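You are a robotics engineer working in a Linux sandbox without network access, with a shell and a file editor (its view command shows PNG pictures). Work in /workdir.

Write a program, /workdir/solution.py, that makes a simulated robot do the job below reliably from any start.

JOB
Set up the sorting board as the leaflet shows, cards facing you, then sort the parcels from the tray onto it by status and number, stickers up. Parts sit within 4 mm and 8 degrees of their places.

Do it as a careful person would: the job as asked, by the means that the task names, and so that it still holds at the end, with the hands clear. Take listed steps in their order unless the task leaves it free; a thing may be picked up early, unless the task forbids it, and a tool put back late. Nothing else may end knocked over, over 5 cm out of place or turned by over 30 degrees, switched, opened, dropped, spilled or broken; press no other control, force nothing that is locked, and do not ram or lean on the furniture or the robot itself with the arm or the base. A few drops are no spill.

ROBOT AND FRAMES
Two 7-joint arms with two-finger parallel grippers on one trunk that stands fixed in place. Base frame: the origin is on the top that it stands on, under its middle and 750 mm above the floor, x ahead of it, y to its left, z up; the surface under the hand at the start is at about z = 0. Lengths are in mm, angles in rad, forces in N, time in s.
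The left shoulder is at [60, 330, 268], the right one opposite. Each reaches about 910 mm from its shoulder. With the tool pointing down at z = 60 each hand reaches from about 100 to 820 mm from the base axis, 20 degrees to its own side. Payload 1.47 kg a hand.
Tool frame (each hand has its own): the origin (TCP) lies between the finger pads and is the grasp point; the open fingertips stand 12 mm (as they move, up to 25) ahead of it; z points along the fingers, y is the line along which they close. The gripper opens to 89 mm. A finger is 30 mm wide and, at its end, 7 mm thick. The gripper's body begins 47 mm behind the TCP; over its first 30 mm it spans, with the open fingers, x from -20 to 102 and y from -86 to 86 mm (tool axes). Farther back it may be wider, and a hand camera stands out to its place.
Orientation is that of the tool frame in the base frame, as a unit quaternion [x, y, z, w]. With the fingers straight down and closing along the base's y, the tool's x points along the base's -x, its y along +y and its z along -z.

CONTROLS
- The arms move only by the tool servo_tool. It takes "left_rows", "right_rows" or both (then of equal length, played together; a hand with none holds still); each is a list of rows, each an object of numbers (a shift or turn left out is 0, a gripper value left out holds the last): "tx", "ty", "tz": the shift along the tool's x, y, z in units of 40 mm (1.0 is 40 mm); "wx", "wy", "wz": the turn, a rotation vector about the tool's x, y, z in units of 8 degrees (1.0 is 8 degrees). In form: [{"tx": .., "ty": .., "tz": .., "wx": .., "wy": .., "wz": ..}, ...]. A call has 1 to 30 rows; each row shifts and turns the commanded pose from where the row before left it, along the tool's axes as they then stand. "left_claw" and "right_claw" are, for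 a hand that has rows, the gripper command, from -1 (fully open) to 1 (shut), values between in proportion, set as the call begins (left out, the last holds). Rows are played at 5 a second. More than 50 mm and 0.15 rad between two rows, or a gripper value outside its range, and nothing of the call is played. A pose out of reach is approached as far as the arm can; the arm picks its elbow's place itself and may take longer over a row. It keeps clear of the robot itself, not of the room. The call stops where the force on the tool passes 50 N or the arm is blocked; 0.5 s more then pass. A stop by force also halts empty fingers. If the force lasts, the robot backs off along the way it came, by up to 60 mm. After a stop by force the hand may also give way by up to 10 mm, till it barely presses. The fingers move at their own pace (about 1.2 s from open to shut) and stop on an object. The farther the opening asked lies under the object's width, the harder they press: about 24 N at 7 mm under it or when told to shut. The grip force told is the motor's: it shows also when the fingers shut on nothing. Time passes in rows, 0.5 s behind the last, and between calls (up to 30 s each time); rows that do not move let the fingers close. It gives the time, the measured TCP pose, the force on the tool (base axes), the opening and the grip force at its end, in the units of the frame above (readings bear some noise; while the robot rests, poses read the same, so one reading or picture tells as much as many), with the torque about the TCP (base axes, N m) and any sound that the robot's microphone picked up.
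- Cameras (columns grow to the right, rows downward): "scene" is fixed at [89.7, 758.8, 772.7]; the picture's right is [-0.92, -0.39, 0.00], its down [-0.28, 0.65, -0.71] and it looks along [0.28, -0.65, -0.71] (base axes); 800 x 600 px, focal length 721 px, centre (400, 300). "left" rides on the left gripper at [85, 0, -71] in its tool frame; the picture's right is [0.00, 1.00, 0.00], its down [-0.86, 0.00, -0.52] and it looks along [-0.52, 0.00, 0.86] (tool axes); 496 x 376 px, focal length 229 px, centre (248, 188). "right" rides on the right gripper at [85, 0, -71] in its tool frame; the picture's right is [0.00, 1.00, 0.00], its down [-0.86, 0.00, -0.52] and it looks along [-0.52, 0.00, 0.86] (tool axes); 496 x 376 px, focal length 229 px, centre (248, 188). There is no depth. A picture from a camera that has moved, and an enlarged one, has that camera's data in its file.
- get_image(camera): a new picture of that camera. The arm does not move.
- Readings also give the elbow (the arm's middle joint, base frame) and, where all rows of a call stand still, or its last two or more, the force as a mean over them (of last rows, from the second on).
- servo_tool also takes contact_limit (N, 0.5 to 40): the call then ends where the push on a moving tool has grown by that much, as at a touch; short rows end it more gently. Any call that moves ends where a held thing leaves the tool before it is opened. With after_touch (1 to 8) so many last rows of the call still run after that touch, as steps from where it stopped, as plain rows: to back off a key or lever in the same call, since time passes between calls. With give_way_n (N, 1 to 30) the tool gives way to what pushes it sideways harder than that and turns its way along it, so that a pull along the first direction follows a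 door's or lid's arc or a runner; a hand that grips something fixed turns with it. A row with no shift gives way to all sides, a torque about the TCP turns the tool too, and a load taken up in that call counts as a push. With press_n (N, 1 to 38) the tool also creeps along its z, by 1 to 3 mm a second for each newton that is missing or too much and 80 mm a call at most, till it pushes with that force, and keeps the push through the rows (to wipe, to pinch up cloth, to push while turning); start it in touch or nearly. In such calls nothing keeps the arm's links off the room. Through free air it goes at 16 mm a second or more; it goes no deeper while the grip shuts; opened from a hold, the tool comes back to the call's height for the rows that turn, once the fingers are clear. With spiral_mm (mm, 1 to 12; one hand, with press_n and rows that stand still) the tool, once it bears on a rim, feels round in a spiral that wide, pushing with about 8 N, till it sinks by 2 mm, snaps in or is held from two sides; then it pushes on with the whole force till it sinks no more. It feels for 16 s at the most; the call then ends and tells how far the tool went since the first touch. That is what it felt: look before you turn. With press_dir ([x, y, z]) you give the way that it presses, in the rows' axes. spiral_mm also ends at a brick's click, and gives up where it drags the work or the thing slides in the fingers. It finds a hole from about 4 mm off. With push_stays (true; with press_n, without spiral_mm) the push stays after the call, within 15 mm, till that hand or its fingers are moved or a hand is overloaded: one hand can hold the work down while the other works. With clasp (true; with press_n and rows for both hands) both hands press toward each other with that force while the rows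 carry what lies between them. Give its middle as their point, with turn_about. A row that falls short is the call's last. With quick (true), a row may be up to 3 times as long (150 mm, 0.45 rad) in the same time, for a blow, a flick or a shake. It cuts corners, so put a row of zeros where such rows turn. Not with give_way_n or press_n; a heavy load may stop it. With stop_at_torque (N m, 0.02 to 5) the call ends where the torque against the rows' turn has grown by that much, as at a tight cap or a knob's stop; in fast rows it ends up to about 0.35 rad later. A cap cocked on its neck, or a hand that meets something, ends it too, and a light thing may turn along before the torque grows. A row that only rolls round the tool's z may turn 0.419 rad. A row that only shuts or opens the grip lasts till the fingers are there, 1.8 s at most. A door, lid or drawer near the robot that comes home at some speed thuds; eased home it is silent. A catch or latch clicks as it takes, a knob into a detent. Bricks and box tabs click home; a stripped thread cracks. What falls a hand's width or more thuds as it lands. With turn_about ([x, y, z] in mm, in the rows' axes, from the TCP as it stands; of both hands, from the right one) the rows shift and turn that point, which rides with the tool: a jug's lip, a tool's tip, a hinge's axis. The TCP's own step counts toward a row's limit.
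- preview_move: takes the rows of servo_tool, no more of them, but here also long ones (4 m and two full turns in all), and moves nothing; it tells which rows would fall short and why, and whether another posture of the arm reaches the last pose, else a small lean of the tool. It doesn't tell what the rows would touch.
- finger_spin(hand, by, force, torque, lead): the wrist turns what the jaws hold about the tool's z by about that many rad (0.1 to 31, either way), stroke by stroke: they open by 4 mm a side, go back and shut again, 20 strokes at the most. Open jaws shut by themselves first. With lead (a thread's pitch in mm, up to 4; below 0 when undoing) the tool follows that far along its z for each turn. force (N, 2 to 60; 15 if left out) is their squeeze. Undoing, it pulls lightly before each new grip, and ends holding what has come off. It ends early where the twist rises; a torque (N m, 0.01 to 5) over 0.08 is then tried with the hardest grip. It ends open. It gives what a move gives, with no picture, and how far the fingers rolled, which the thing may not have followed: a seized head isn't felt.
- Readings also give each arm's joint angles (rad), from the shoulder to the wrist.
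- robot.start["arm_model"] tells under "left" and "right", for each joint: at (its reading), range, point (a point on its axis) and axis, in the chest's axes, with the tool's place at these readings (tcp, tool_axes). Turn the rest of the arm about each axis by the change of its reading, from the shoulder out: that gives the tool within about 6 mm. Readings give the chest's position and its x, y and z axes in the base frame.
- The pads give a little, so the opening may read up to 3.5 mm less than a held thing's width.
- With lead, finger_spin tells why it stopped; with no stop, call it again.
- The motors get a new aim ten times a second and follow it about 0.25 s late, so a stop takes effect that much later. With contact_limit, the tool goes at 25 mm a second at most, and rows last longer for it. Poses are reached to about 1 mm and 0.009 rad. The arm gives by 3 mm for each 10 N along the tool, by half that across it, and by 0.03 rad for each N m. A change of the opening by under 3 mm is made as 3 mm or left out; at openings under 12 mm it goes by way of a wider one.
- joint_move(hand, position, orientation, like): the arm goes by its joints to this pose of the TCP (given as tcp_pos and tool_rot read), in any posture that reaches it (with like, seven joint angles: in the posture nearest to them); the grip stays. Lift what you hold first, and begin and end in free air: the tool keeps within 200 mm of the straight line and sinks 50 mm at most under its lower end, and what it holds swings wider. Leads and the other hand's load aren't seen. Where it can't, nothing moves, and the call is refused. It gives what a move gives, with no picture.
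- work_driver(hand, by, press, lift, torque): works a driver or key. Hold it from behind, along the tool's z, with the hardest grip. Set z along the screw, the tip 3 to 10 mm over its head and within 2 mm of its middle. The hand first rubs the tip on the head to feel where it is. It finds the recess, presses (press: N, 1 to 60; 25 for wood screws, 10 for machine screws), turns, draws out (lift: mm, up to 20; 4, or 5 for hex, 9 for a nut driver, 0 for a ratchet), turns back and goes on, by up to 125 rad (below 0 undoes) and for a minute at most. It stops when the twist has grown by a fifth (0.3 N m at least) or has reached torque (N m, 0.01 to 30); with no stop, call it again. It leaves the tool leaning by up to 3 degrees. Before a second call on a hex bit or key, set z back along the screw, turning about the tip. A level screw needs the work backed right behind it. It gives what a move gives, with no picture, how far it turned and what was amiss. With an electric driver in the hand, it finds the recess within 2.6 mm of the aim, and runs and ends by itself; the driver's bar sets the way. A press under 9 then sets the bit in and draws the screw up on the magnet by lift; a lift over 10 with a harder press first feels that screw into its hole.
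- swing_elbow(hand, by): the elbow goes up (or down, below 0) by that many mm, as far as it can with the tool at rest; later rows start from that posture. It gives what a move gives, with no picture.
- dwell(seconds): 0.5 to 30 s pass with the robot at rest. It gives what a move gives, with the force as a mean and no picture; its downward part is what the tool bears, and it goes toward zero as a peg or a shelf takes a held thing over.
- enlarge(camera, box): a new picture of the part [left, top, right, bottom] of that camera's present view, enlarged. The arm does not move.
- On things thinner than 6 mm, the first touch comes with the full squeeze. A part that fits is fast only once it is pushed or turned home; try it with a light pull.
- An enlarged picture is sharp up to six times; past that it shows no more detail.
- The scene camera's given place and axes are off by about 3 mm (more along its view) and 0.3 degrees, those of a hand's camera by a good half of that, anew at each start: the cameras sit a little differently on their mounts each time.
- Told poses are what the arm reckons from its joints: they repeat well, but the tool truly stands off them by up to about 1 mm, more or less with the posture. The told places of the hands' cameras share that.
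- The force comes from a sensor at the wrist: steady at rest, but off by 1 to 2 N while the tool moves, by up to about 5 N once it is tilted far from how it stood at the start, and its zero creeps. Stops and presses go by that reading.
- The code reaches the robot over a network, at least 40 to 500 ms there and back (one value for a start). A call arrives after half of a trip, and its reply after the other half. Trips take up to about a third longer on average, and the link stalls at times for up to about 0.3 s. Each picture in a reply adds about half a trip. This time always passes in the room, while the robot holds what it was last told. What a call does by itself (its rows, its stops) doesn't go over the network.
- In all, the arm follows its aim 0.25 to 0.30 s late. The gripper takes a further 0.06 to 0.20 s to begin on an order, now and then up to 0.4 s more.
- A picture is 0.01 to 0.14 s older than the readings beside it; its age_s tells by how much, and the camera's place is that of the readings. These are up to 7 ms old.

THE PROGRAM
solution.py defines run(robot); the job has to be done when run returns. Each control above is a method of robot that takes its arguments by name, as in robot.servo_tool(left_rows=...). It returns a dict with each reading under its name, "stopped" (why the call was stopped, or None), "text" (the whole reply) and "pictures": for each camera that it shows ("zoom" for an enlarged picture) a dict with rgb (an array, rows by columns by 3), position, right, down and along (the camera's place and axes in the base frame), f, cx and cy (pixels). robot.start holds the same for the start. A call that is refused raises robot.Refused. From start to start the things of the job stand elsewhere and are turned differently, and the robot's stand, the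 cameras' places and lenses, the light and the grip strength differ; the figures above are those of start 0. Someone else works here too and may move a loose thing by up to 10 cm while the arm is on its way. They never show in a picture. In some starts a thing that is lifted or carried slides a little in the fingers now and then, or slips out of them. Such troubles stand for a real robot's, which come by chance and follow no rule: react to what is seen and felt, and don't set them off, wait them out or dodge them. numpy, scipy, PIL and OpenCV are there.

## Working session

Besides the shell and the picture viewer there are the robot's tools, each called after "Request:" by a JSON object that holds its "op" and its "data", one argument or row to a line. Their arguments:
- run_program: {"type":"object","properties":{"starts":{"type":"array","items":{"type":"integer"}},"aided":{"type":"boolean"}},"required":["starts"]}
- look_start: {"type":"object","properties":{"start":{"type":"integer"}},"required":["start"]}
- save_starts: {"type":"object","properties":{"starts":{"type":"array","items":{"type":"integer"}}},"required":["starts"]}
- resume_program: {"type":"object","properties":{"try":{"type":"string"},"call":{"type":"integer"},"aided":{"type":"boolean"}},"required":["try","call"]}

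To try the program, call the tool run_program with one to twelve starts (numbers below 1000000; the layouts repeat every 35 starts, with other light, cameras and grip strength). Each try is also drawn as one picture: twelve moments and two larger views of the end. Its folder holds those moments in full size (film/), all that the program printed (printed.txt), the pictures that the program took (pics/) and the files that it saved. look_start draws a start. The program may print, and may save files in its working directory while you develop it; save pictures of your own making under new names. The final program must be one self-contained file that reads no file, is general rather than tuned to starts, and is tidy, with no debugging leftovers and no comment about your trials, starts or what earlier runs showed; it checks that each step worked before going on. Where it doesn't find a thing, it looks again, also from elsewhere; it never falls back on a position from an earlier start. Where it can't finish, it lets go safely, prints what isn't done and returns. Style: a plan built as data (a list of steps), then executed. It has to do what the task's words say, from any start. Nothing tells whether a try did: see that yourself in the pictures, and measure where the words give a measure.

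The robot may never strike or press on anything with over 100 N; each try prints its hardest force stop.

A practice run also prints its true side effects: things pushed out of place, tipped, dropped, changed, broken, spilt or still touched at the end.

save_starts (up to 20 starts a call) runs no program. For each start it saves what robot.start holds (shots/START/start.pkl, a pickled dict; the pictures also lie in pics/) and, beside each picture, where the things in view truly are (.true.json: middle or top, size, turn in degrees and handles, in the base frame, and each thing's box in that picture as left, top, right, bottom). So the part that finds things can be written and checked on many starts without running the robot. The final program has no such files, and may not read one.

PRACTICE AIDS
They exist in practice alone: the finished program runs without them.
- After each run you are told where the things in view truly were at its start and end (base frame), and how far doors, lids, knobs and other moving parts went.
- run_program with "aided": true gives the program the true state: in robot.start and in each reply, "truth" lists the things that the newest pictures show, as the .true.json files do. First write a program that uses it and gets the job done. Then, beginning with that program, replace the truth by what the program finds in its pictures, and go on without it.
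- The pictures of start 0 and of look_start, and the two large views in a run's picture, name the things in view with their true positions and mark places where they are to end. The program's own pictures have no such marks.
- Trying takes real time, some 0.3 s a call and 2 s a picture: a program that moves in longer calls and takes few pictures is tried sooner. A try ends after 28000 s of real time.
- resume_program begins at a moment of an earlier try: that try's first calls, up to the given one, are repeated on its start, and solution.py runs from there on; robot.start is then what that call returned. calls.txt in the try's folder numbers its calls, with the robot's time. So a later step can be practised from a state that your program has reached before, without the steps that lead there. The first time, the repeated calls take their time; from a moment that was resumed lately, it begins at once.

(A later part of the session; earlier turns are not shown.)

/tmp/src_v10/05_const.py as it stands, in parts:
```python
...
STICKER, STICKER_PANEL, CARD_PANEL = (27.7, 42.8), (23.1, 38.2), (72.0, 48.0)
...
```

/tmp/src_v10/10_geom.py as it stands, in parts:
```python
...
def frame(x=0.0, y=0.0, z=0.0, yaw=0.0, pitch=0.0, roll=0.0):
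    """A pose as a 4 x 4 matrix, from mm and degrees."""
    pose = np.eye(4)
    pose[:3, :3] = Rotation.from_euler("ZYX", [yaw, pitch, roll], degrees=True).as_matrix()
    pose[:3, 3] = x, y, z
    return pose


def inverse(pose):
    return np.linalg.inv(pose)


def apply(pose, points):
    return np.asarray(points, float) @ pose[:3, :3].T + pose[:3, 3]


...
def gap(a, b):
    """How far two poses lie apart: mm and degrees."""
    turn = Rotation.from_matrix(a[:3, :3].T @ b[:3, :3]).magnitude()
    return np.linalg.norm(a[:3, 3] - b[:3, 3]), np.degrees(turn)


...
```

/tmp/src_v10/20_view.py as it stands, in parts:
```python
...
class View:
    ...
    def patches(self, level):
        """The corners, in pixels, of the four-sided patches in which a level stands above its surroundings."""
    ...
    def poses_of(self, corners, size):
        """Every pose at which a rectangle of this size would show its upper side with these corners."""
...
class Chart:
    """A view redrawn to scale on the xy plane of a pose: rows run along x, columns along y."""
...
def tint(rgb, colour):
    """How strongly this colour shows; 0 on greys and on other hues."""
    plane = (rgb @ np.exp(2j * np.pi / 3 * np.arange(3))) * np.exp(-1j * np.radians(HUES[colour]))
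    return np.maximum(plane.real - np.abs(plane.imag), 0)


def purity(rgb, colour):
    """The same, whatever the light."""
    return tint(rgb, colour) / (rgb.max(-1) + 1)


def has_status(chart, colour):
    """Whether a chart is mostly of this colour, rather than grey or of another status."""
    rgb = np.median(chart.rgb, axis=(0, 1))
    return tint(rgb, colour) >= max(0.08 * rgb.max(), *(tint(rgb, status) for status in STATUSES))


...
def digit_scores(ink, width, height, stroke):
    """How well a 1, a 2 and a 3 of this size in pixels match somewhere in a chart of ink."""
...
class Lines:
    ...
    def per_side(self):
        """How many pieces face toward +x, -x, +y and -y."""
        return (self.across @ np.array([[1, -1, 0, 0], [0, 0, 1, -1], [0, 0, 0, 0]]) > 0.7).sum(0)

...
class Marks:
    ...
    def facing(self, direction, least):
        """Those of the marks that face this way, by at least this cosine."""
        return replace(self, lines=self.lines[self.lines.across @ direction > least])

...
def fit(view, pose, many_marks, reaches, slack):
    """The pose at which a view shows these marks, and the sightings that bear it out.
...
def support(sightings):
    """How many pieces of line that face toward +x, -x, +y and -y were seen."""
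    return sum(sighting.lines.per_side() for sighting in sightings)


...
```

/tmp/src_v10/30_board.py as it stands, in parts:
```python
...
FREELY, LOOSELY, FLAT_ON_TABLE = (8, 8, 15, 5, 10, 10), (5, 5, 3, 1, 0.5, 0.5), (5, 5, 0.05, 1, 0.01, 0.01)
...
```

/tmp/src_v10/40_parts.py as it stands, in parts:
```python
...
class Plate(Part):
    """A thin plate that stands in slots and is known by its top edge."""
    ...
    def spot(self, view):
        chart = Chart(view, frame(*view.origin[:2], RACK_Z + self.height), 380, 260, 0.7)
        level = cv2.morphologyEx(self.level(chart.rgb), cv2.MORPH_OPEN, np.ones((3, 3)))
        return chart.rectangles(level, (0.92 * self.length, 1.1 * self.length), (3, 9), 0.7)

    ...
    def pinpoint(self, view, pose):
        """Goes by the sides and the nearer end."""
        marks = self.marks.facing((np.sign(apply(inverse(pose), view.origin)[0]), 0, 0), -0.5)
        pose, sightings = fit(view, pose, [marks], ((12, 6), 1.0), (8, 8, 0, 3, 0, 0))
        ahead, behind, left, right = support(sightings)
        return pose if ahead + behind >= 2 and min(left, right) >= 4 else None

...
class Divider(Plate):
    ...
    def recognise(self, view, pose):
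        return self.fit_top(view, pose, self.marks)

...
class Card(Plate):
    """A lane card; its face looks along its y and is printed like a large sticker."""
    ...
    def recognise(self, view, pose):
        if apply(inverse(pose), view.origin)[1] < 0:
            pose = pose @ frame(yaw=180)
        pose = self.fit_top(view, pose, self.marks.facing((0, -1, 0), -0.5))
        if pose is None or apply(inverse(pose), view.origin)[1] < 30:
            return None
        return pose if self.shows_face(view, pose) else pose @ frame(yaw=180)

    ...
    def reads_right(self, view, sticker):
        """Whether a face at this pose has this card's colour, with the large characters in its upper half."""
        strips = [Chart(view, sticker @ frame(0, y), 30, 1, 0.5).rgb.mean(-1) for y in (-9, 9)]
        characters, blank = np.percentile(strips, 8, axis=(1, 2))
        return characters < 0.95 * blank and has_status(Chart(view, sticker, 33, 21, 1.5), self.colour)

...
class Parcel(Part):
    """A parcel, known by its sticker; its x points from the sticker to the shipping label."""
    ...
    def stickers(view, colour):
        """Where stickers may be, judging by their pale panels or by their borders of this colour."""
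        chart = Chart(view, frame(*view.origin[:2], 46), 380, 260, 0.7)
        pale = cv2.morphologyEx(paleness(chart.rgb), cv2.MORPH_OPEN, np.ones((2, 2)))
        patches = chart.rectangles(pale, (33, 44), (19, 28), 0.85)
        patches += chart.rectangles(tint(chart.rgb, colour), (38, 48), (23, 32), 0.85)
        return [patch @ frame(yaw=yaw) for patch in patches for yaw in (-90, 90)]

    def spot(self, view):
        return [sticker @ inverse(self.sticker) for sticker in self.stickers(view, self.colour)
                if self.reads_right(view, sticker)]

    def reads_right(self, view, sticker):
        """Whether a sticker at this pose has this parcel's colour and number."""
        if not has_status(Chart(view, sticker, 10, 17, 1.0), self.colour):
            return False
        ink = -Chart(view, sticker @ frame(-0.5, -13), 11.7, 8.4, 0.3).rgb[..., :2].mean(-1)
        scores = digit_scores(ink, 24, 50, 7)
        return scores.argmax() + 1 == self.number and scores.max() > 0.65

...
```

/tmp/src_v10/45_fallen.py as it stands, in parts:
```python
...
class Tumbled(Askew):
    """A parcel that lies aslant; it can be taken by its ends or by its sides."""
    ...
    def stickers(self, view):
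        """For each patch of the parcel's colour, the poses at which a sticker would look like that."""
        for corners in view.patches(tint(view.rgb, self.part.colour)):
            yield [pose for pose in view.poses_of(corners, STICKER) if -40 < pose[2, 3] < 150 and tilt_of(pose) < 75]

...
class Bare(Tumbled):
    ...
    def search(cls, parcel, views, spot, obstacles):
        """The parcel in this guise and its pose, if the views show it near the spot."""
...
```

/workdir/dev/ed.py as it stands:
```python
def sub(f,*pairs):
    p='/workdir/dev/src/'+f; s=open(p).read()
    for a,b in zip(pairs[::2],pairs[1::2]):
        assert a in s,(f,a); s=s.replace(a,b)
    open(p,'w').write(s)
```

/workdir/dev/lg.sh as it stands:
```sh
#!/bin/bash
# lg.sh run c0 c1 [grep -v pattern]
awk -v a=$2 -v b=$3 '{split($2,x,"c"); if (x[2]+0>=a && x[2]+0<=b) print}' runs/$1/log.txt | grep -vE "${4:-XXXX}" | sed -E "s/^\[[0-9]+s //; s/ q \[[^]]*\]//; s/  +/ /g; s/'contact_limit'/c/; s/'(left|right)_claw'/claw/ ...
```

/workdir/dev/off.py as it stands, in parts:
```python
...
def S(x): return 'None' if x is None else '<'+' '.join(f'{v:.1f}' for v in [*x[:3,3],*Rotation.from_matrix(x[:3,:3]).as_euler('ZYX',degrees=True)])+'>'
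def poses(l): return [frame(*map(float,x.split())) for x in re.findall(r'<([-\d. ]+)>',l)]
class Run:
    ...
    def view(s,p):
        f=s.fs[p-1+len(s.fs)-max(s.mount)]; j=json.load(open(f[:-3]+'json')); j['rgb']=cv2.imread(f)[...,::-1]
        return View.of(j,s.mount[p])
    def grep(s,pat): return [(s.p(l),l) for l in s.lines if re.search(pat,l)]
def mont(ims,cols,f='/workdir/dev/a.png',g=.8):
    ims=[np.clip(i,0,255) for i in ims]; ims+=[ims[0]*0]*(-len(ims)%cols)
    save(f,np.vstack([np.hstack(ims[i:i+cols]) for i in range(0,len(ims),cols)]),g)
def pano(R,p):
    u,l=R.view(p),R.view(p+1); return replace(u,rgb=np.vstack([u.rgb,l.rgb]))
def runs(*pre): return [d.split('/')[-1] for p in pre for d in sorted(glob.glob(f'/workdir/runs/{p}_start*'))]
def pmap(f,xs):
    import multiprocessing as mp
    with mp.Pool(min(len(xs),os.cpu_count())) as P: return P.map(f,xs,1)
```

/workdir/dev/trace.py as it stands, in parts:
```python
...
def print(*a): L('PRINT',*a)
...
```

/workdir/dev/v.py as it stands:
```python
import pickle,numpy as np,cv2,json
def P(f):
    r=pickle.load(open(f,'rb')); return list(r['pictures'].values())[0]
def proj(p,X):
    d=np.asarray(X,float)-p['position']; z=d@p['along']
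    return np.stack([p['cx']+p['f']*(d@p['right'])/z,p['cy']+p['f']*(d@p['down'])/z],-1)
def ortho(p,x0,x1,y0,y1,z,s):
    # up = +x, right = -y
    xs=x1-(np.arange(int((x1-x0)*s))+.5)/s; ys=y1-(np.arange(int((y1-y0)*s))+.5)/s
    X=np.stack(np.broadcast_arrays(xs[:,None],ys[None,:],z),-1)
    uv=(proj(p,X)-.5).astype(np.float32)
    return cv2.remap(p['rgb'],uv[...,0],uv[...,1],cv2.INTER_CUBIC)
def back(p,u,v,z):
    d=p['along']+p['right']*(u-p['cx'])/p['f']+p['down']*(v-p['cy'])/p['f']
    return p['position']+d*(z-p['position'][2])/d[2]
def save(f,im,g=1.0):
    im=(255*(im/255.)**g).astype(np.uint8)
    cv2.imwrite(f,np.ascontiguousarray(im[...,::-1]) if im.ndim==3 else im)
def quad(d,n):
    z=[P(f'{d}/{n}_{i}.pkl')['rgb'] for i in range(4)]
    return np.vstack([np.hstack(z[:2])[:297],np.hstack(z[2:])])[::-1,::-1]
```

View /workdir/dev/a.png

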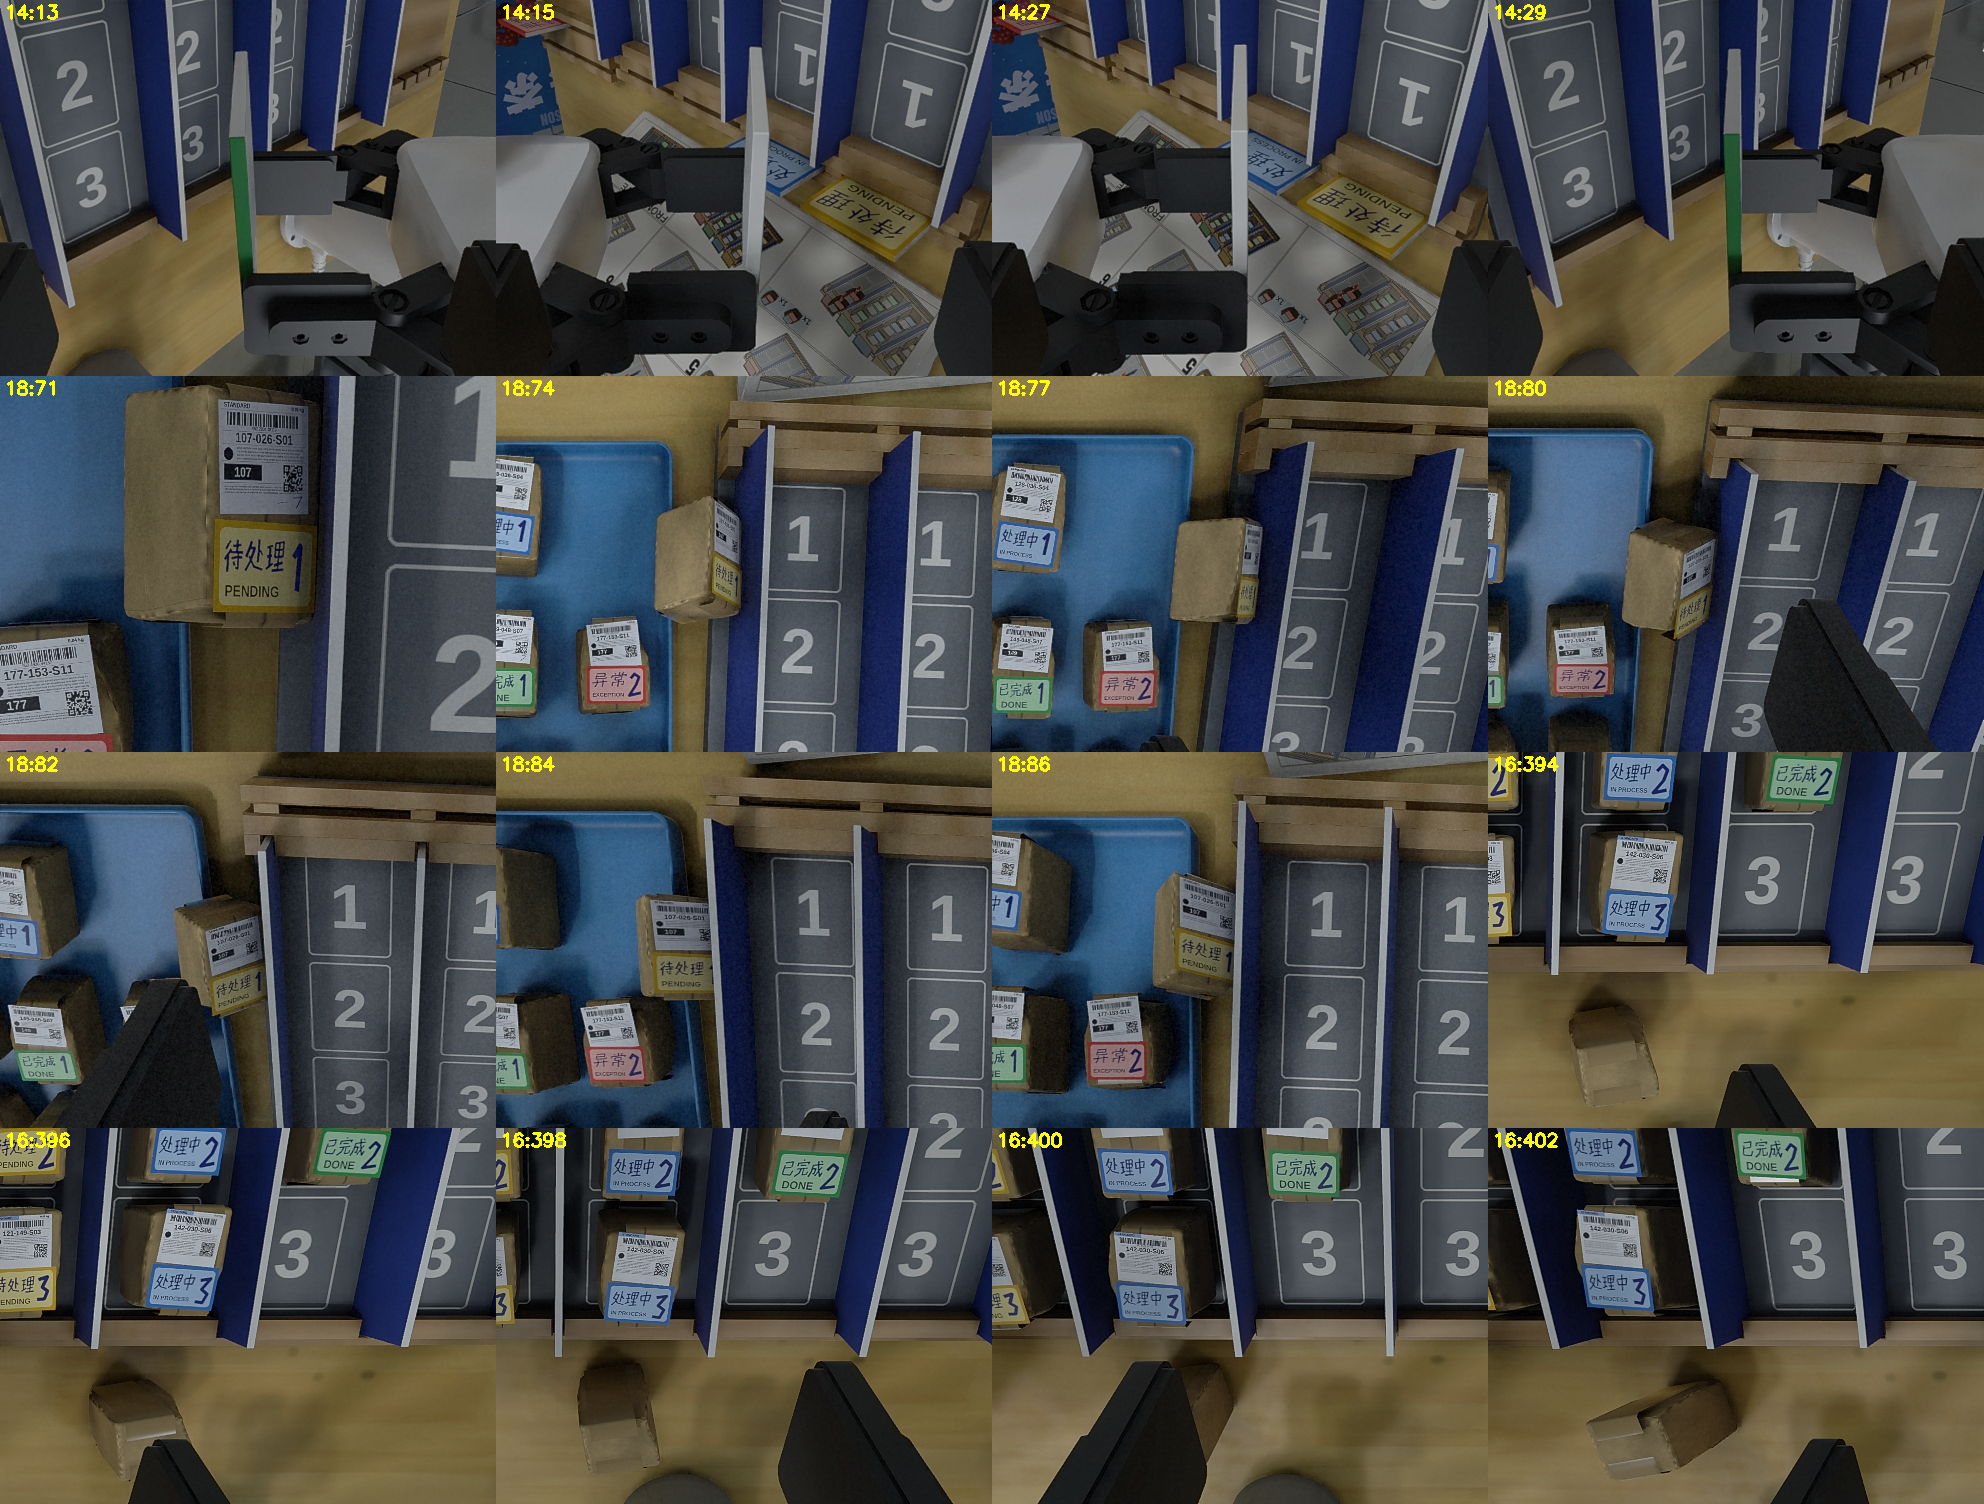

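```bash
cd /workdir/dev; cat > t1.py <<'E'
from off import *
R=Run('055_start14'); c=Card('green')
for p,yaw,roll in ((13,0,-45),(29,0,-45),(15,180,45)):
    v=R.view(p); pose=frame(350,24.7,244.7,yaw,0,roll)
    marks = c.marks.facing((np.sign(apply(inverse(pose), v.origin)[0]), 0, 0), -0.5)
    for rs in (((12, 6), 1.0),((12, 6),(12,1.5), 1.0)):
        q,s=fit(v,pose,[marks],rs,(8,8,0,3,0,0)); print(p,S(q),support(s))
R=Run('053_start18'); P=Parcel('yellow',1); T=Tumbled(P)
ims=[]
for p in (71,72,73,75,76,78,79,81,83,85,87):
    v=R.view(p); im=v.rgb.copy()
    for c in v.patches(tint(v.rgb,'yellow')): cv2.polylines(im,[c.astype(np.int32)],True,(255,0,0))
    ims.append(im)
    print('P',p,round(v.f))
    for g in chain(*T.stickers(v)):
        if np.linalg.norm(g[:3,3]-(408,118,50))>40: continue
        ink = -Chart(v, g @ frame(-0.5, -13), 11.7, 8.4, 0.3).rgb[..., :2].mean(-1)
        sc=digit_scores(ink,24,50,7); ok=P.reads_right(v,g)
        print('   ',S(g),has_status(Chart(v,g,10,17,1.0),'yellow'),sc,ok)
        if ok:
            st,(s,)=fit(v,g,[P.panel],(3,1.5,1.0),FREELY); print('      ',S(st),s.lines.per_side()/P.panel.lines.per_side(),P.reads_right(v,st))
mont(ims,4)
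E
python3 t1.py
```

```text
13 <349.9 25.6 243.8 2.2 2.2 -45.0> [ 0  0 15 14]
13 <350.8 25.6 243.8 2.2 2.2 -45.0> [ 3  0 16 15]
29 <351.9 25.3 244.1 0.1 0.1 -45.0> [ 3  0 16 16]
29 <351.9 25.3 244.1 0.1 0.1 -45.0> [ 3  0 16 16]
15 <349.6 20.2 249.2 177.3 2.7 44.9> [0 0 1 1]
15 <349.5 20.1 249.3 176.8 3.2 44.9> [0 0 1 1]
P 71 1368
    <406.6 125.5 16.6 -92.4 3.5 -46.7> True [0.46 0.34 0.41] False
    <405.6 125.5 16.9 -92.4 1.6 42.9> True [0.44 0.35 0.4 ] False
    <407.4 124.1 58.1 -1.4 1.2 -51.3> True [0.33 0.37 0.41] False
    <407.4 123.1 58.1 -1.3 2.6 56.4> True [0.32 0.27 0.35] False
    <406.6 125.5 16.6 87.6 -3.5 46.7> True [0.01 0.08 0.  ] False
    <405.6 125.5 16.9 87.6 -1.6 -42.9> True [0.09 0.11 0.08] False
    <407.4 124.1 58.1 178.6 -1.2 51.3> True [0.19 0.25 0.29] False
    <407.4 123.1 58.1 178.7 -2.6 -56.4> True [0.19 0.28 0.3 ] False
    <407.1 126.5 47.1 -2.1 1.6 -57.4> True [0.18 0.37 0.3 ] False
    <407.1 125.6 47.1 -2.1 2.2 63.0> True [0.23 0.33 0.28] False
    <407.1 126.5 47.1 177.9 -1.6 57.4> True [0.32 0.22 0.27] False
    <407.1 125.6 47.1 177.9 -2.2 -63.0> True [0.24 0.23 0.28] False
P 72 1368
P 73 1322
P 75 1368
    <406.7 123.9 56.3 0.3 -2.3 48.9> True [0.32 0.29 0.38] False
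    <406.7 123.9 56.3 -179.7 2.3 -48.9> True [0.2 0.3 0.3] False
    <411.3 120.0 43.8 0.4 -4.2 51.0> True [0.31 0.36 0.33] False
    <411.3 120.0 43.8 -179.6 4.2 -51.0> True [0.22 0.26 0.3 ] False
P 76 862
P 78 1181
    <407.1 124.0 56.0 -2.0 1.9 47.3> True [0.37 0.42 0.43] False
    <407.1 124.0 56.0 178.0 -1.9 -47.3> True [0.19 0.31 0.31] False
P 79 1126
P 81 1368
    <396.0 118.1 35.8 -2.5 8.7 48.6> True [0.33 0.3  0.39] False
    <396.0 118.1 35.8 177.5 -8.7 -48.6> True [0.2  0.29 0.3 ] False
P 83 1368
P 85 1172
    <408.1 118.6 62.8 178.8 -2.3 5.6> True [0.21 0.25 0.3 ] False
    <408.1 118.6 62.8 -1.2 2.3 -5.6> True [0.31 0.35 0.38] False
P 87 1053
    <411.6 131.9 42.2 -16.6 -13.5 -11.2> True [0.32 0.39 0.4 ] False
    <411.3 130.7 42.2 -14.2 -9.1 68.5> True [0.31 0.35 0.34] False
    <411.6 131.9 42.2 163.4 13.5 11.2> True [0.21 0.2  0.29] False
    <411.3 130.7 42.2 165.8 9.1 -68.5> True [0.2  0.28 0.32] False
```

View /workdir/dev/a.png

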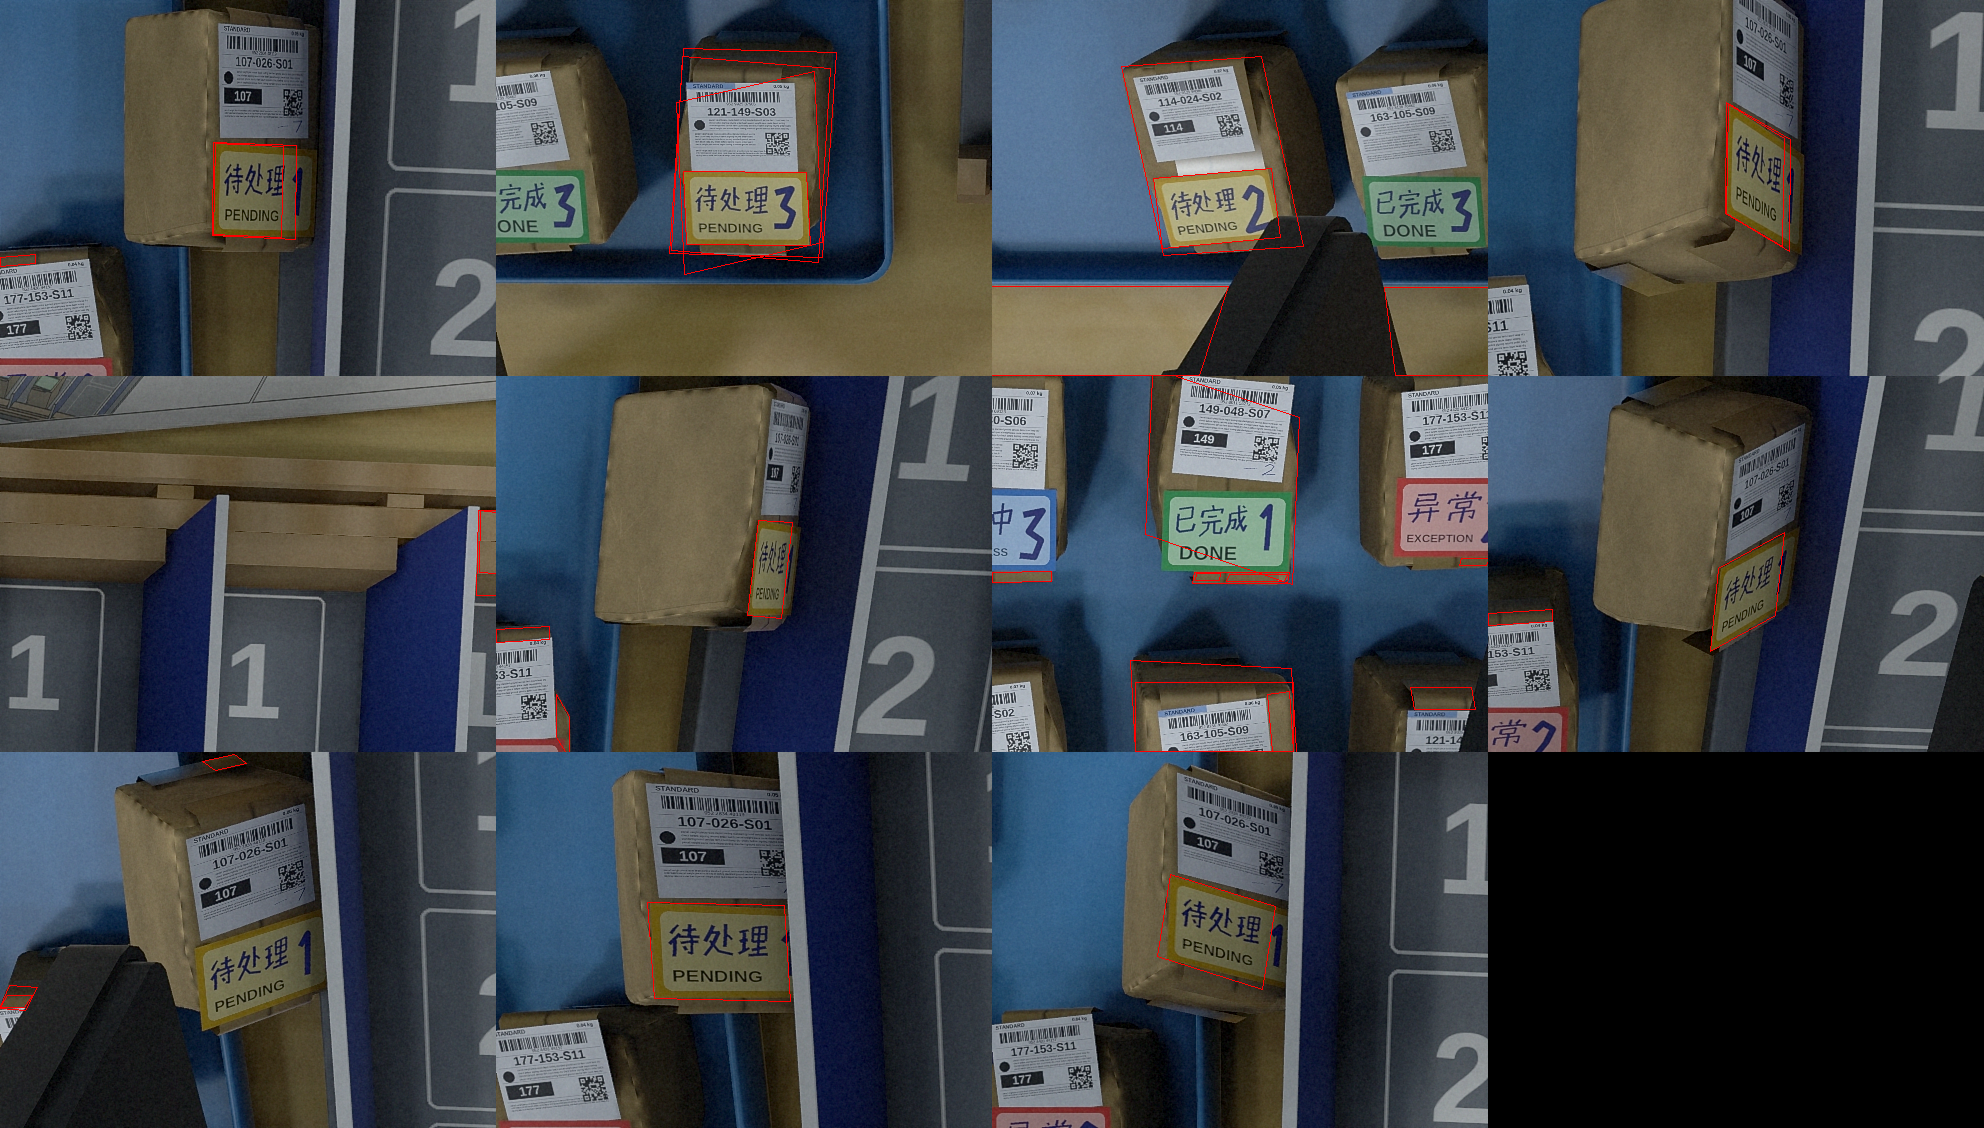

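```bash
cd /workdir/dev; python3 - <<'E'
from ed import sub
sub('45_fallen.py','''        for corners in view.patches(tint(view.rgb, self.part.colour)):
            yield [pose for pose in view.poses_of(corners, STICKER)''','''        rgb, colour = view.rgb, self.part.colour
        for corners in view.patches(tint(rgb, colour)) + view.patches(200 * purity(rgb, colour) ** 2):
            yield [pose for pose in view.poses_of(corners, STICKER)''')
sub('40_parts.py','[marks], ((12, 6), 1.0), (8, 8, 0, 3, 0, 0))','[marks], ((12, 6), (12, 1.5), 1.0), (8, 8, 0, 3, 0, 0))')
E
cat > t2.py <<'E'
from off import *
R=Run('053_start18'); P=Parcel('yellow',1); T=Tumbled(P)
for p in (71,72,73,75,76,78,79,81,83,85,87):
    t=time.time(); print(p,S(T.recognise(R.view(p),None)),round(time.time()-t,2))
print(len(T.spot(pano(R,69))))
E
python3 t2.py
cat > t3.py <<'E'
from off import *
# regression of Plate.pinpoint on logged picks
def one(d):
    R=Run(d); out=[]
    for i,l in enumerate(R.lines):
        m=re.search(r'\]\s+pick\s+(divider|\w+ card) <',l)
        if not m or '->' not in l: continue
        part=Divider() if m[1]=='divider' else Card(m[1].split()[0])
        a=poses(l)[0]; v=R.view(R.p(l))
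        marks = part.marks.facing((np.sign(apply(inverse(a), v.origin)[0]), 0, 0), -0.5)
        r=[fit(v,a,[marks],rs,(8,8,0,3,0,0)) for rs in (((12, 6), 1.0),((12, 6),(12,1.5), 1.0))]
        out.append((d,R.p(l),m[1],round(gap(r[0][0],r[1][0])[0],2),support(r[0][1]),support(r[1][1])))
    return out
o=sum(pmap(one,runs('050','041')),[])
print(len(o),np.percentile([x[3] for x in o],[50,90,99,100]))
for x in o:
    if x[3]>0.4 or x[5][:2].sum()<2: print(x)
E
python3 t3.py
```

```text
71 <424.3 120.5 48.3 -2.9 1.4 49.0> 1.19
72 None 0.49
73 None 0.54
75 <427.4 117.4 43.8 -1.9 0.2 45.6> 1.19
76 None 0.19
78 <424.1 117.9 48.2 -2.3 1.8 44.7> 0.5
79 None 0.35
81 <421.5 118.9 46.6 -3.8 4.1 46.2> 0.39
83 None 0.81
85 None 0.71
87 None 0.71
4
228 [0.   0.01 0.02 3.35]
('050_start66', 54, 'divider', np.float64(3.35), array([ 3,  0, 22, 23]), array([ 3,  0, 23, 23]))
```

```bash
cd /workdir; W=150 dev/lg.sh 053_start6 230 274 'XXXX' | sed -E 's/ F \[[^]]*\]//' | grep -vE "^\S+ \S+ \. [sj]" | cut -c1-150; echo; W=170 dev/lg.sh 053_start10 428 520 'XXXX' | grep -E "TRUTH|find|choose|TOUCH|press_n|PRINT|force|make_room" | cut -c1-160
```

```text
c230 p85] TRUTH lane card 530 -356 139 -83 0 80 5 70
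c231 p85] TRUTH lane card 494 -287 43 -85 7 80 5 70
c231 p85] TRUTH lane card 501 -375 43 -85 8 80 5 70
c231 p85] TRUTH lane card 514 -357 54 -86 30 80 5 70
c231 p85] DROP yellow card
c232 p85] PRINT yellow card: dropped on purpose
c232 p85] >> put yellow card
c236 p87] bfit <310.6 27.9 0 90.5 0 0> -> <310.6 27.8 0.2 90.5 0 0> [37 45 54 54] [40 51 90 90]
c237 p88] fit <159.4 170.9 84.3 -179.5 0 0> -> (<159.4 170.9 84.3 -179.5 0 0>, ([0 0 0 0]))
c237 p88] inspect yellow card False board <310.6 27.8 0 90.5 0 0> sticker <0 2.5 -28 0 0 -90>
c241 p91] bfit <481.2 -201.7 25 90 0 0> -> <481.9 -208 22 -173.8 3.1 0> [0 0 6 0] [0 0 6 0]
c241 p91] bfit <481.2 -201.7 25 90 0 0> -> <481.9 -207.9 22 -173.8 3.1 -0.7> [0 0 6 0] [0 0 6 0]
c242 p92] bfit <672.2 -319.7 25 90 0 0> -> <672.2 -319.7 25 90 0 0> [0 0 0 0] [0 0 0 0]
c242 p92] bfit <672.2 -319.7 25 90 0 0> -> <672.2 -319.7 25 90 0 0> [0 0 0 0] [0 0 0 0]
c243 p93] fit <497.1 -359.2 78 94.4 0 0> -> (<496.9 -358.3 83.4 94.4 0 0>, ([ 3 3 0 24]))
c243 p93] fit <600.1 -482.5 105.8 -167 9.3 99.3> -> (<599.4 -483.2 105.7 -167 11.7 97.8>, ([0 4 0 0]))
c243 p93] fit <386.7 -141.1 82.2 -173.2 -14.1 -97.1> -> (<387.8 -141.2 81.8 -174.5 -12.2 -99.5>, ([ 2 0 13 0]))
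c243 p93] fit <469.8 -157 120.7 -176.8 -5.5 -98.5> -> (<469.8 -157 120.7 -176.8 -5.5 -98.5>, ([0 0 0 0]))
c243 p93] fit <390.8 -142 56.9 -175.4 -10.9 61.1> -> (<390.8 -142 56.9 -175.4 -10.9 61.1>, ([0 0 0 0]))
c243 p93] fit <390.8 -142.3 56.8 -174.9 -12.1 -105> -> (<390.8 -142.3 56.8 -174.9 -12.1 -105>, ([0 0 0 0]))
c243 p93] fit <290 -136.8 41.9 -171 -20.4 60.7> -> (<290.7 -139.7 39.5 -164.7 -27 48.4>, ([3 2 0 0]))
c243 p93] fit <290 -137.1 41.8 -170.2 -22.3 -107.2> -> (<290.3 -138.1 41.4 -170.4 -22.3 -107.1>, ([1 1 0 0]))
c243 p93] fit <482.7 -132.2 33.5 179.3 3.9 62.1> -> (<482.7 -132.2 33.5 179.3 3.9 62.1>, ([0 0 0 0]))
c243 p93] fit <482.9 -132.4 33.4 -177 -5.4 -105.2> -> (<482.9 -132.4 33.4 -177 -5.4 -105.2>, ([0 0 0 0]))
c243 p93] fit <471.3 -129.1 55 -177.1 -5.4 -96.7> -> (<471.3 -128.6 55.1 -177.2 -5.4 -96.8>, ([ 0 0 13 0]))
c243 p93] fit <541.6 -361.2 103.6 -86 -5.8 -73.1> -> (<541.3 -360.6 103.3 -87.1 -13.2 -72.5>, ([7 0 6 1]))
c243 p93] fit <383.5 -131.1 58.9 -171.8 -17 -97.3> -> (<384.9 -127.8 54.8 -172.3 -17.2 -94.2>, ([ 1 1 13 0]))
c243 p93] fit <342.7 -517.2 76.3 46 -47.6 -41.1> -> (<343.6 -514.7 74.6 50.4 -48.8 -47>, ([ 7 0 13 0]))
c243 p93] fit <471.8 -107.1 3.2 -178.6 -2.3 -95.3> -> (<472.3 -107.3 3.1 -176.7 -6.3 -96.3>, ([ 4 0 13 0]))
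c246 p95] bfit <420.7 -191.9 25 83.7 0 0> -> <420.7 -191.9 25 83.7 0 0> [0 0 0 0] [0 0 0 0]
c246 p95] bfit <420.7 -191.9 25 83.7 0 0> -> <420.7 -191.9 25 83.7 0 0> [0 0 0 0] [0 0 0 0]
c247 p96] fit <500.3 -361.7 78 94.4 0 0> -> (<498.5 -359.6 81.8 94.3 0 0>, ([ 3 3 0 24]))
c249 p97] fit <498.5 -359.6 81.8 94.3 0 0> -> (<497.8 -358.9 82.4 94.4 0 0>, ([ 3 3 0 24]))
c249 p97] find yellow card -> (yellow card, <498.5 -359.6 81.8 -85.7 0 0>)
c249 p97] choose_grip yellow card <498.5 -359.6 81.8 -85.7 0 0> -> (1.96, right, <0 0 -7 180 0 0>, 0)
c252 p98] fit <498.5 -359.6 81.8 -85.7 0 0> -> (<496.8 -359.4 81.8 -85.7 0 0>, ([ 0 3 24 0]))
c253 p98] PRINT yellow card: the yellow card isn't where it was
c253 p98] >> put yellow card
c257 p100] bfit <310.6 27.8 0 90.5 0 0> -> <310.3 27.8 0.1 90.5 0 0> [38 45 54 54] [41 51 90 90]
c258 p101] fit <159.1 170.8 84.3 -179.5 0 0> -> (<159.1 170.8 84.3 -179.5 0 0>, ([0 0 0 0]))
c258 p101] inspect yellow card False board <310.3 27.8 0 90.5 0 0> sticker <0 2.5 -28 0 0 -90>
c262 p104] fit <497.2 -359.9 78 94.2 0 0> -> (<496.9 -358.6 83.6 94.4 0 0>, ([ 3 3 0 24]))
c262 p104] fit <600.8 -483.6 102.8 -169 7.7 98.2> -> (<600.6 -483.8 102.8 -169.2 11.2 95.2>, ([0 7 0 0]))
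c262 p104] fit <471 -157.7 121.6 -175.9 -8.3 -98.8> -> (<471.6 -159.8 121.2 -176.3 -9 -101.3>, ([0 2 0 0]))
c262 p104] fit <484.8 -154.7 89.5 -178.4 -2 62.4> -> (<486.2 -154.4 89.8 178.4 2.9 60.7>, ([0 7 0 0]))
c262 p104] fit <484.7 -155 89.6 -179.5 0.6 -105.3> -> (<486.2 -154.8 89.7 179.4 4.3 -106.1>, ([0 8 0 0]))
c262 p104] fit <385.9 -141.4 81.7 -174.9 -8.7 -97> -> (<385.9 -140.5 81.9 -176.1 -8.9 -97>, ([ 0 0 12 0]))
c262 p104] fit <390.7 -142.1 56.1 -175.3 -11 62.2> -> (<390.7 -142.1 56.1 -175.3 -11 62.2>, ([0 0 0 0]))
c262 p104] fit <390.8 -142.3 56.1 -174.8 -12.1 -106.1> -> (<390.8 -142.3 56.1 -174.8 -12.1 -106>, ([1 0 0 0]))
c262 p104] fit <652.4 -122.7 7.1 -75.4 21.9 85.6> -> (<651 -121 7.5 -78.1 9.4 91.3>, ([4 0 0 0]))
c262 p104] fit <482.7 -135 39.7 -178.8 -0.6 62.6> -> (<482.8 -135.2 39.6 -178.8 -0.6 62.6>, ([1 0 0 0]))
c262 p104] fit <482.7 -135.3 39.7 -178.7 -0.9 -105.6> -> (<482.7 -135.3 39.7 -178.7 -0.9 -105.6>, ([0 0 0 0]))
c262 p104] fit <289 -136.9 41.8 -171 -20.5 60.8> -> (<289 -136.9 41.8 -171 -20.5 60.8>, ([0 0 0 0]))
c262 p104] fit <289.1 -137.1 41.8 -170.1 -22.4 -107.3> -> (<289.1 -137.1 41.8 -168.9 -25.4 -108.4>, ([3 0 0 0]))
c262 p104] fit <471.4 -123.9 41.9 -177.2 -4.9 -96.2> -> (<473.6 -123.5 42.1 -177.5 -4.7 -96.4>, ([ 0 1 13 0]))
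c262 p104] fit <542.7 -362.2 97.5 -86.7 -8.5 -73> -> (<542.2 -362.5 97.4 -87.3 -13.1 -72.4>, ([7 0 7 0]))
c262 p104] fit <542.1 -362.2 97.6 -86.7 -8.1 86.6> -> (<542.2 -362.4 97.7 -87.2 -13.8 87.3>, ([8 0 9 0]))
c262 p104] fit <379.3 -124.2 41.8 -172.1 -15.7 -96.6> -> (<379.9 -123.7 41.7 -172.8 -16.6 -96.6>, ([ 3 0 13 0]))
c262 p104] fit <471.5 -109.1 7 -179.6 -0.3 -96.1> -> (<472.1 -113.7 6.5 -178.6 3.9 -97.5>, ([1 2 0 0]))
c265 p106] bfit <467.7 -193.1 25 90 0 0> -> <467.7 -198.3 28.5 89.2 1 0> [0 1 0 0] [0 1 0 0]
c265 p106] bfit <467.7 -193.1 25 90 0 0> -> <467.7 -198.2 28.5 89.2 0.9 -0.6> [0 1 0 0] [0 1 0 0]
c266 p107] bfit <527.2 -184.5 25 91.6 0 0> -> <525.1 -193.3 26.2 74.7 0.3 0> [0 2 0 0] [0 2 0 0]
c266 p107] bfit <527.2 -184.5 25 91.6 0 0> -> <524.3 -194 24 80.7 8.6 37.5> [0 5 0 0] [0 5 0 0]
c267 p108] bfit <407.2 -193.1 25 0 0 0> -> <407.2 -193.1 25 0 0 0> [0 0 0 0] [0 0 0 0]
c267 p108] bfit <407.2 -193.1 25 0 0 0> -> <407.2 -193.1 25 0 0 0> [0 0 0 0] [0 0 0 0]
c268 p109] fit <500.3 -362.2 78 94.5 0 0> -> (<498.6 -359.6 81.9 94.4 0 0>, ([ 3 3 0 24]))
c270 p110] fit <498.6 -359.6 81.9 94.4 0 0> -> (<498.4 -359.1 82.1 94.4 0 0>, ([ 3 3 0 24]))
c270 p110] find yellow card -> (yellow card, <498.6 -359.6 81.9 -85.6 0 0>)
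c270 p110] choose_grip yellow card <498.6 -359.6 81.9 -85.6 0 0> -> (2.03, right, <0 0 -7 0 0 0>, 0)
c273 p111] fit <498.6 -359.6 81.9 -85.6 0 0> -> (<496.2 -357.8 81.9 -85.6 0 0>, ([ 3 0 24 0]))
c274 p111] PRINT yellow card: the yellow card isn't where it was
c274 p111] >> put yellow card

c428 p145] TRUTH short divider 340 -186 9 -90 74 5 278 45
c429 p145] PRINT divider 4: dropped on purpose
c438 p151] find divider -> (fallen divider, <339.4 -186.9 11.4 179.6 -0.4 -17.3>)
c441 p153] choose_grip fallen divider <339.4 -186.9 11.4 179.6 -0.4 -17.3> -> (0.91, right, <-53 0 15.1 180 0 0>, 180)
c447 p154] . s r 24 {c: 6} <393.7 -194.1 38.3 -0.6 -0.7 15.9> F [ 2.1 -0.4 1.8] w 54.30 0 stopped in row 21 TOUCH
c447 p154] TRUTH short divider 334 -370 30 -92 0 5 278 45
c447 p154] TRUTH short divider 340 -186 9 -90 73 5 278 45
c447 p154] >> make_room fallen divider <340.3 -187.5 12.9 179.5 0.6 -16> <-53 0 15.1 180 0 0>
c456 p156] . s r 11 {c: 4} <340.8 -187.2 31.5 -0.2 0 0> F [0.2 0. 0.6] w 21.30 0 stopped in row 11 TOUCH
c456 p156] TRUTH short divider 340 -186 3 91 90 5 278 45
c457 p156] . s r 24 {'press_n': 24} <341.1 -195 30.6 0 -0.1 1.5> F [-1. 0.5 3.3] w 21.30 0 stops so far: 1, the hardest at 50 N stopped in row 13 (right hand): 
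c457 p156] TRUTH lane card 502 -351 43 -91 0 80 5 70
c457 p156] TRUTH lane card 504 -264 43 -91 0 80 5 70
c457 p156] TRUTH lane card 540 -352 43 -91 0 80 5 70
c457 p156] TRUTH lane card 542 -264 43 -91 0 80 5 70
c457 p156] TRUTH short divider 340 -189 2 -95 90 5 278 45
c458 p156] TRUTH lane card 503 -352 43 -91 0 80 5 70
c458 p156] TRUTH lane card 504 -265 43 -91 0 80 5 70
c458 p156] TRUTH lane card 541 -353 43 -91 0 80 5 70
c458 p156] TRUTH lane card 542 -266 43 -91 0 80 5 70
c458 p156] TRUTH short divider 335 -374 31 -91 0 5 278 45
c458 p156] TRUTH short divider 341 -189 3 -92 90 5 278 45
c459 p156] TRUTH lane card 503 -353 43 -91 0 80 5 70
c459 p156] TRUTH short divider 341 -190 3 88 90 5 278 45
c460 p156] PRINT divider 4: stopped in row 13 (right hand): the force on the tool passed its limit at 50 N (the readings are from after the stop); the commanded
c469 p162] find divider -> (fallen divider, <338.3 -188.8 10.5 179.3 3.4 0>)
c472 p164] choose_grip fallen divider <338.3 -188.8 10.5 179.3 3.4 0> -> (27.91, right, <-53 0 15.1 180 0 0>, 180)
c475 p165] >> make_room fallen divider <340.4 -189.3 6.9 179 0.8 -0.6> <-53 0 15.1 180 0 0>
c484 p167] . s r 12 {c: 4} <339.9 -189.5 30.1 -1 0 0> F [0.2 0.2 0.8] w 21.90 0 stops so far: 1, the hardest at 50 N stopped in row 9 TOUCH
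c484 p167] TRUTH short divider 341 -190 2 87 90 5 278 45
c485 p167] . s r 16 {'press_n': 6} <336.7 -205 29.9 -1 -0.2 0.2> F [1.7 1. 6.8] w 21.60 0 stops so far: 1, the hardest at 50 N
c485 p167] TRUTH lane card 503 -268 43 -90 0 80 5 70
c485 p167] TRUTH lane card 503 -355 43 -90 0 80 5 70
c485 p167] TRUTH lane card 541 -268 43 -90 0 80 5 70
c485 p167] TRUTH lane card 541 -355 43 -90 0 80 5 70
c485 p167] TRUTH short divider 336 -380 31 -90 0 5 278 45
c485 p167] TRUTH short divider 339 -200 2 113 90 5 278 45
c486 p167] TRUTH lane card 503 -271 43 -89 0 80 5 70
c486 p167] TRUTH lane card 505 -359 43 -89 0 80 5 70
c486 p167] TRUTH lane card 541 -271 43 -89 0 80 5 70
c486 p167] TRUTH lane card 543 -358 43 -89 0 80 5 70
c486 p167] TRUTH short divider 338 -385 31 -89 0 5 278 45
c486 p167] TRUTH short divider 339 -200 3 -12 90 5 278 45
c488 p167] PRINT divider 4: the fallen divider lay where it couldn't be gripped
c497 p173] find divider -> (fallen divider, <337.9 -199.4 5.1 -0.3 0.4 0>)
c500 p175] choose_grip fallen divider <337.9 -199.4 5.1 -0.3 0.4 0> -> (9.91, right, <53 0 15.1 0 0 0>, 0)
c506 p176] . s r 24 {c: 6} <392 -200 30.4 -0.2 0 0.2> F [0.2 0.5 1.7] w 54.00 0 stops so far: 1, the hardest at 50 N stopped in row 21 TOUCH
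c506 p176] TRUTH short divider 338 -385 30 -89 0 5 278 45
c506 p176] >> make_room fallen divider <339.1 -199.7 4.8 -0.2 0.1 0.1> <53 0 15.1 0 0 0>
c515 p178] . s r 12 {c: 4} <339.6 -199.5 30.4 -0.3 0 -0.1> F [0. 0.2 0.8] w 21.60 0 stops so far: 1, the hardest at 50 N stopped in row 7 TOUCH
c515 p178] TRUTH short divider 338 -200 2 89 90 5 278 45
c516 p178] . s r 13 {'press_n': 6} <348.8 -208.4 30.1 -0.3 -0.1 -0.1> F [ 0.7 -1.8 5.8] w 21.90 0 stops so far: 1, the hardest at 50 N
c516 p178] TRUTH short divider 346 -205 2 95 90 5 278 45
c517 p178] TRUTH lane card 503 -272 43 -89 0 80 5 70
c517 p178] TRUTH lane card 505 -360 43 -89 0 80 5 70
c517 p178] TRUTH lane card 541 -272 43 -89 0 80 5 70
c517 p178] TRUTH lane card 543 -359 43 -89 0 80 5 70
c517 p178] TRUTH short divider 338 -387 30 -89 0 5 278 45
c517 p178] TRUTH short divider 346 -204 3 0 90 5 278 45
c518 p178] TRUTH short divider 338 -387 31 -89 0 5 278 45
c519 p178] PRINT divider 4: the fingers met something
```

```bash
cd /workdir/dev; grep -E " p5[3-7]\]" ../runs/050_start66/log.txt | grep -E "pick|in_hand|find|TRUTH|lower" | cut -c1-190; cat > t4.py <<'E'
from off import *
ims=[]
for d,p in (('047_start11',92),('047_start11',106),('047_start15',154),('048_start11',101),('048_start11',115),('053_start10',74),('053_start27',47),('050_start66',54)):
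    R=Run(d); v=R.view(p); ims.append(v.rgb)
    l=[l for q,l in R.grep(r'\]\s+fit ') if q==p][0]; a=poses(l)[0]
    name=[l for q,l in R.grep('>> put ') if q<=p][-1].split('put')[1].split()
    part=Divider() if name[0]=='divider' else Card(name[0])
    marks = part.marks.facing((np.sign(apply(inverse(a), v.origin)[0]), 0, 0), -0.5)
    for rs in (((12, 6), 1.0),((12, 6),(12,1.5), 1.0)):
        q,s=fit(v,a,[marks],rs,(8,8,0,3,0,0)); print(d,p,name,S(a),S(q),support(s))
mont(ims,4)
E
python3 t4.py
```

```text
[212s c154 p53]    find  divider -> (divider, <347.9 -265.2 56.3 8.8 -0.0 -0.0>)
[222s c161 p54]    pick  divider <347.9 -265.2 56.3 8.8 -0.0 -0.0> <53.0 0.0 -9.0 0.0 0.0 0.0> -> <347.8 -264.2 56.3 9.2 -0.0 -0.0>
[228s c166 p56]    in_hand divider <-53.0 -1.2 9.2 -0.3 -0.4 0.1> -> <-52.9 -0.5 9.2 0.0 0.0 0.0>
[237s c169 p56]    lower  <392.2 -96.8 50.1 2.6 0.0 0.0> 23 -> -6.42
047_start11 92 ['yellow', 'card'] <350.0 24.7 244.7 180.0 0.0 45.0> <350.1 26.8 242.6 179.1 0.9 45.0> [ 0  0 21  1]
047_start11 92 ['yellow', 'card'] <350.0 24.7 244.7 180.0 0.0 45.0> <362.3 26.7 242.7 179.0 1.0 45.0> [ 1  0 19  3]
047_start11 106 ['yellow', 'card'] <350.0 24.7 244.7 180.0 0.0 45.0> <350.0 27.6 241.8 180.0 0.0 45.0> [ 0  0 19  5]
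047_start11 106 ['yellow', 'card'] <350.0 24.7 244.7 180.0 0.0 45.0> <350.0 27.6 241.8 180.0 0.0 45.0> [ 0  0 19  5]
047_start15 154 ['green', 'card'] <350.0 24.7 244.7 0.0 0.0 -45.0> <350.0 24.7 244.7 0.0 0.0 -45.0> [0 0 0 0]
047_start15 154 ['green', 'card'] <350.0 24.7 244.7 0.0 0.0 -45.0> <350.0 24.7 244.7 0.0 0.0 -45.0> [0 0 0 0]
048_start11 101 ['yellow', 'card'] <350.0 24.7 244.7 180.0 0.0 45.0> <349.8 27.2 242.2 -178.2 -1.8 45.0> [0 0 5 3]
048_start11 101 ['yellow', 'card'] <350.0 24.7 244.7 180.0 0.0 45.0> <349.9 27.1 242.3 -178.2 -1.8 45.0> [0 0 5 3]
048_start11 115 ['yellow', 'card'] <350.0 24.7 244.7 180.0 0.0 45.0> <350.0 27.7 241.7 179.6 0.4 45.0> [ 0  0 22  4]
048_start11 115 ['yellow', 'card'] <350.0 24.7 244.7 180.0 0.0 45.0> <350.0 27.7 241.7 179.6 0.4 45.0> [ 0  0 22  5]
053_start10 74 ['divider', '1'] <350.0 -15.9 235.9 0.0 0.0 45.0> <348.8 -16.3 235.5 -0.8 0.8 45.0> [ 3  0 19 21]
053_start10 74 ['divider', '1'] <350.0 -15.9 235.9 0.0 0.0 45.0> <348.8 -16.3 235.5 -0.8 0.8 45.0> [ 3  0 20 20]
053_start27 47 ['divider', '2'] <350.0 15.9 235.9 180.0 0.0 45.0> <350.1 18.0 233.8 178.4 1.6 45.0> [ 0  0 14 15]
053_start27 47 ['divider', '2'] <350.0 15.9 235.9 180.0 0.0 45.0> <348.7 17.9 233.9 178.4 1.6 45.0> [ 3  0 14 14]
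050_start66 54 ['divider', '4'] <347.9 -265.2 56.3 8.8 0.0 0.0> <348.6 -264.5 56.3 9.2 0.0 0.0> [ 3  0 22 23]
050_start66 54 ['divider', '4'] <347.9 -265.2 56.3 8.8 0.0 0.0> <345.3 -265.0 56.3 9.2 0.0 0.0> [ 3  0 23 23]
```

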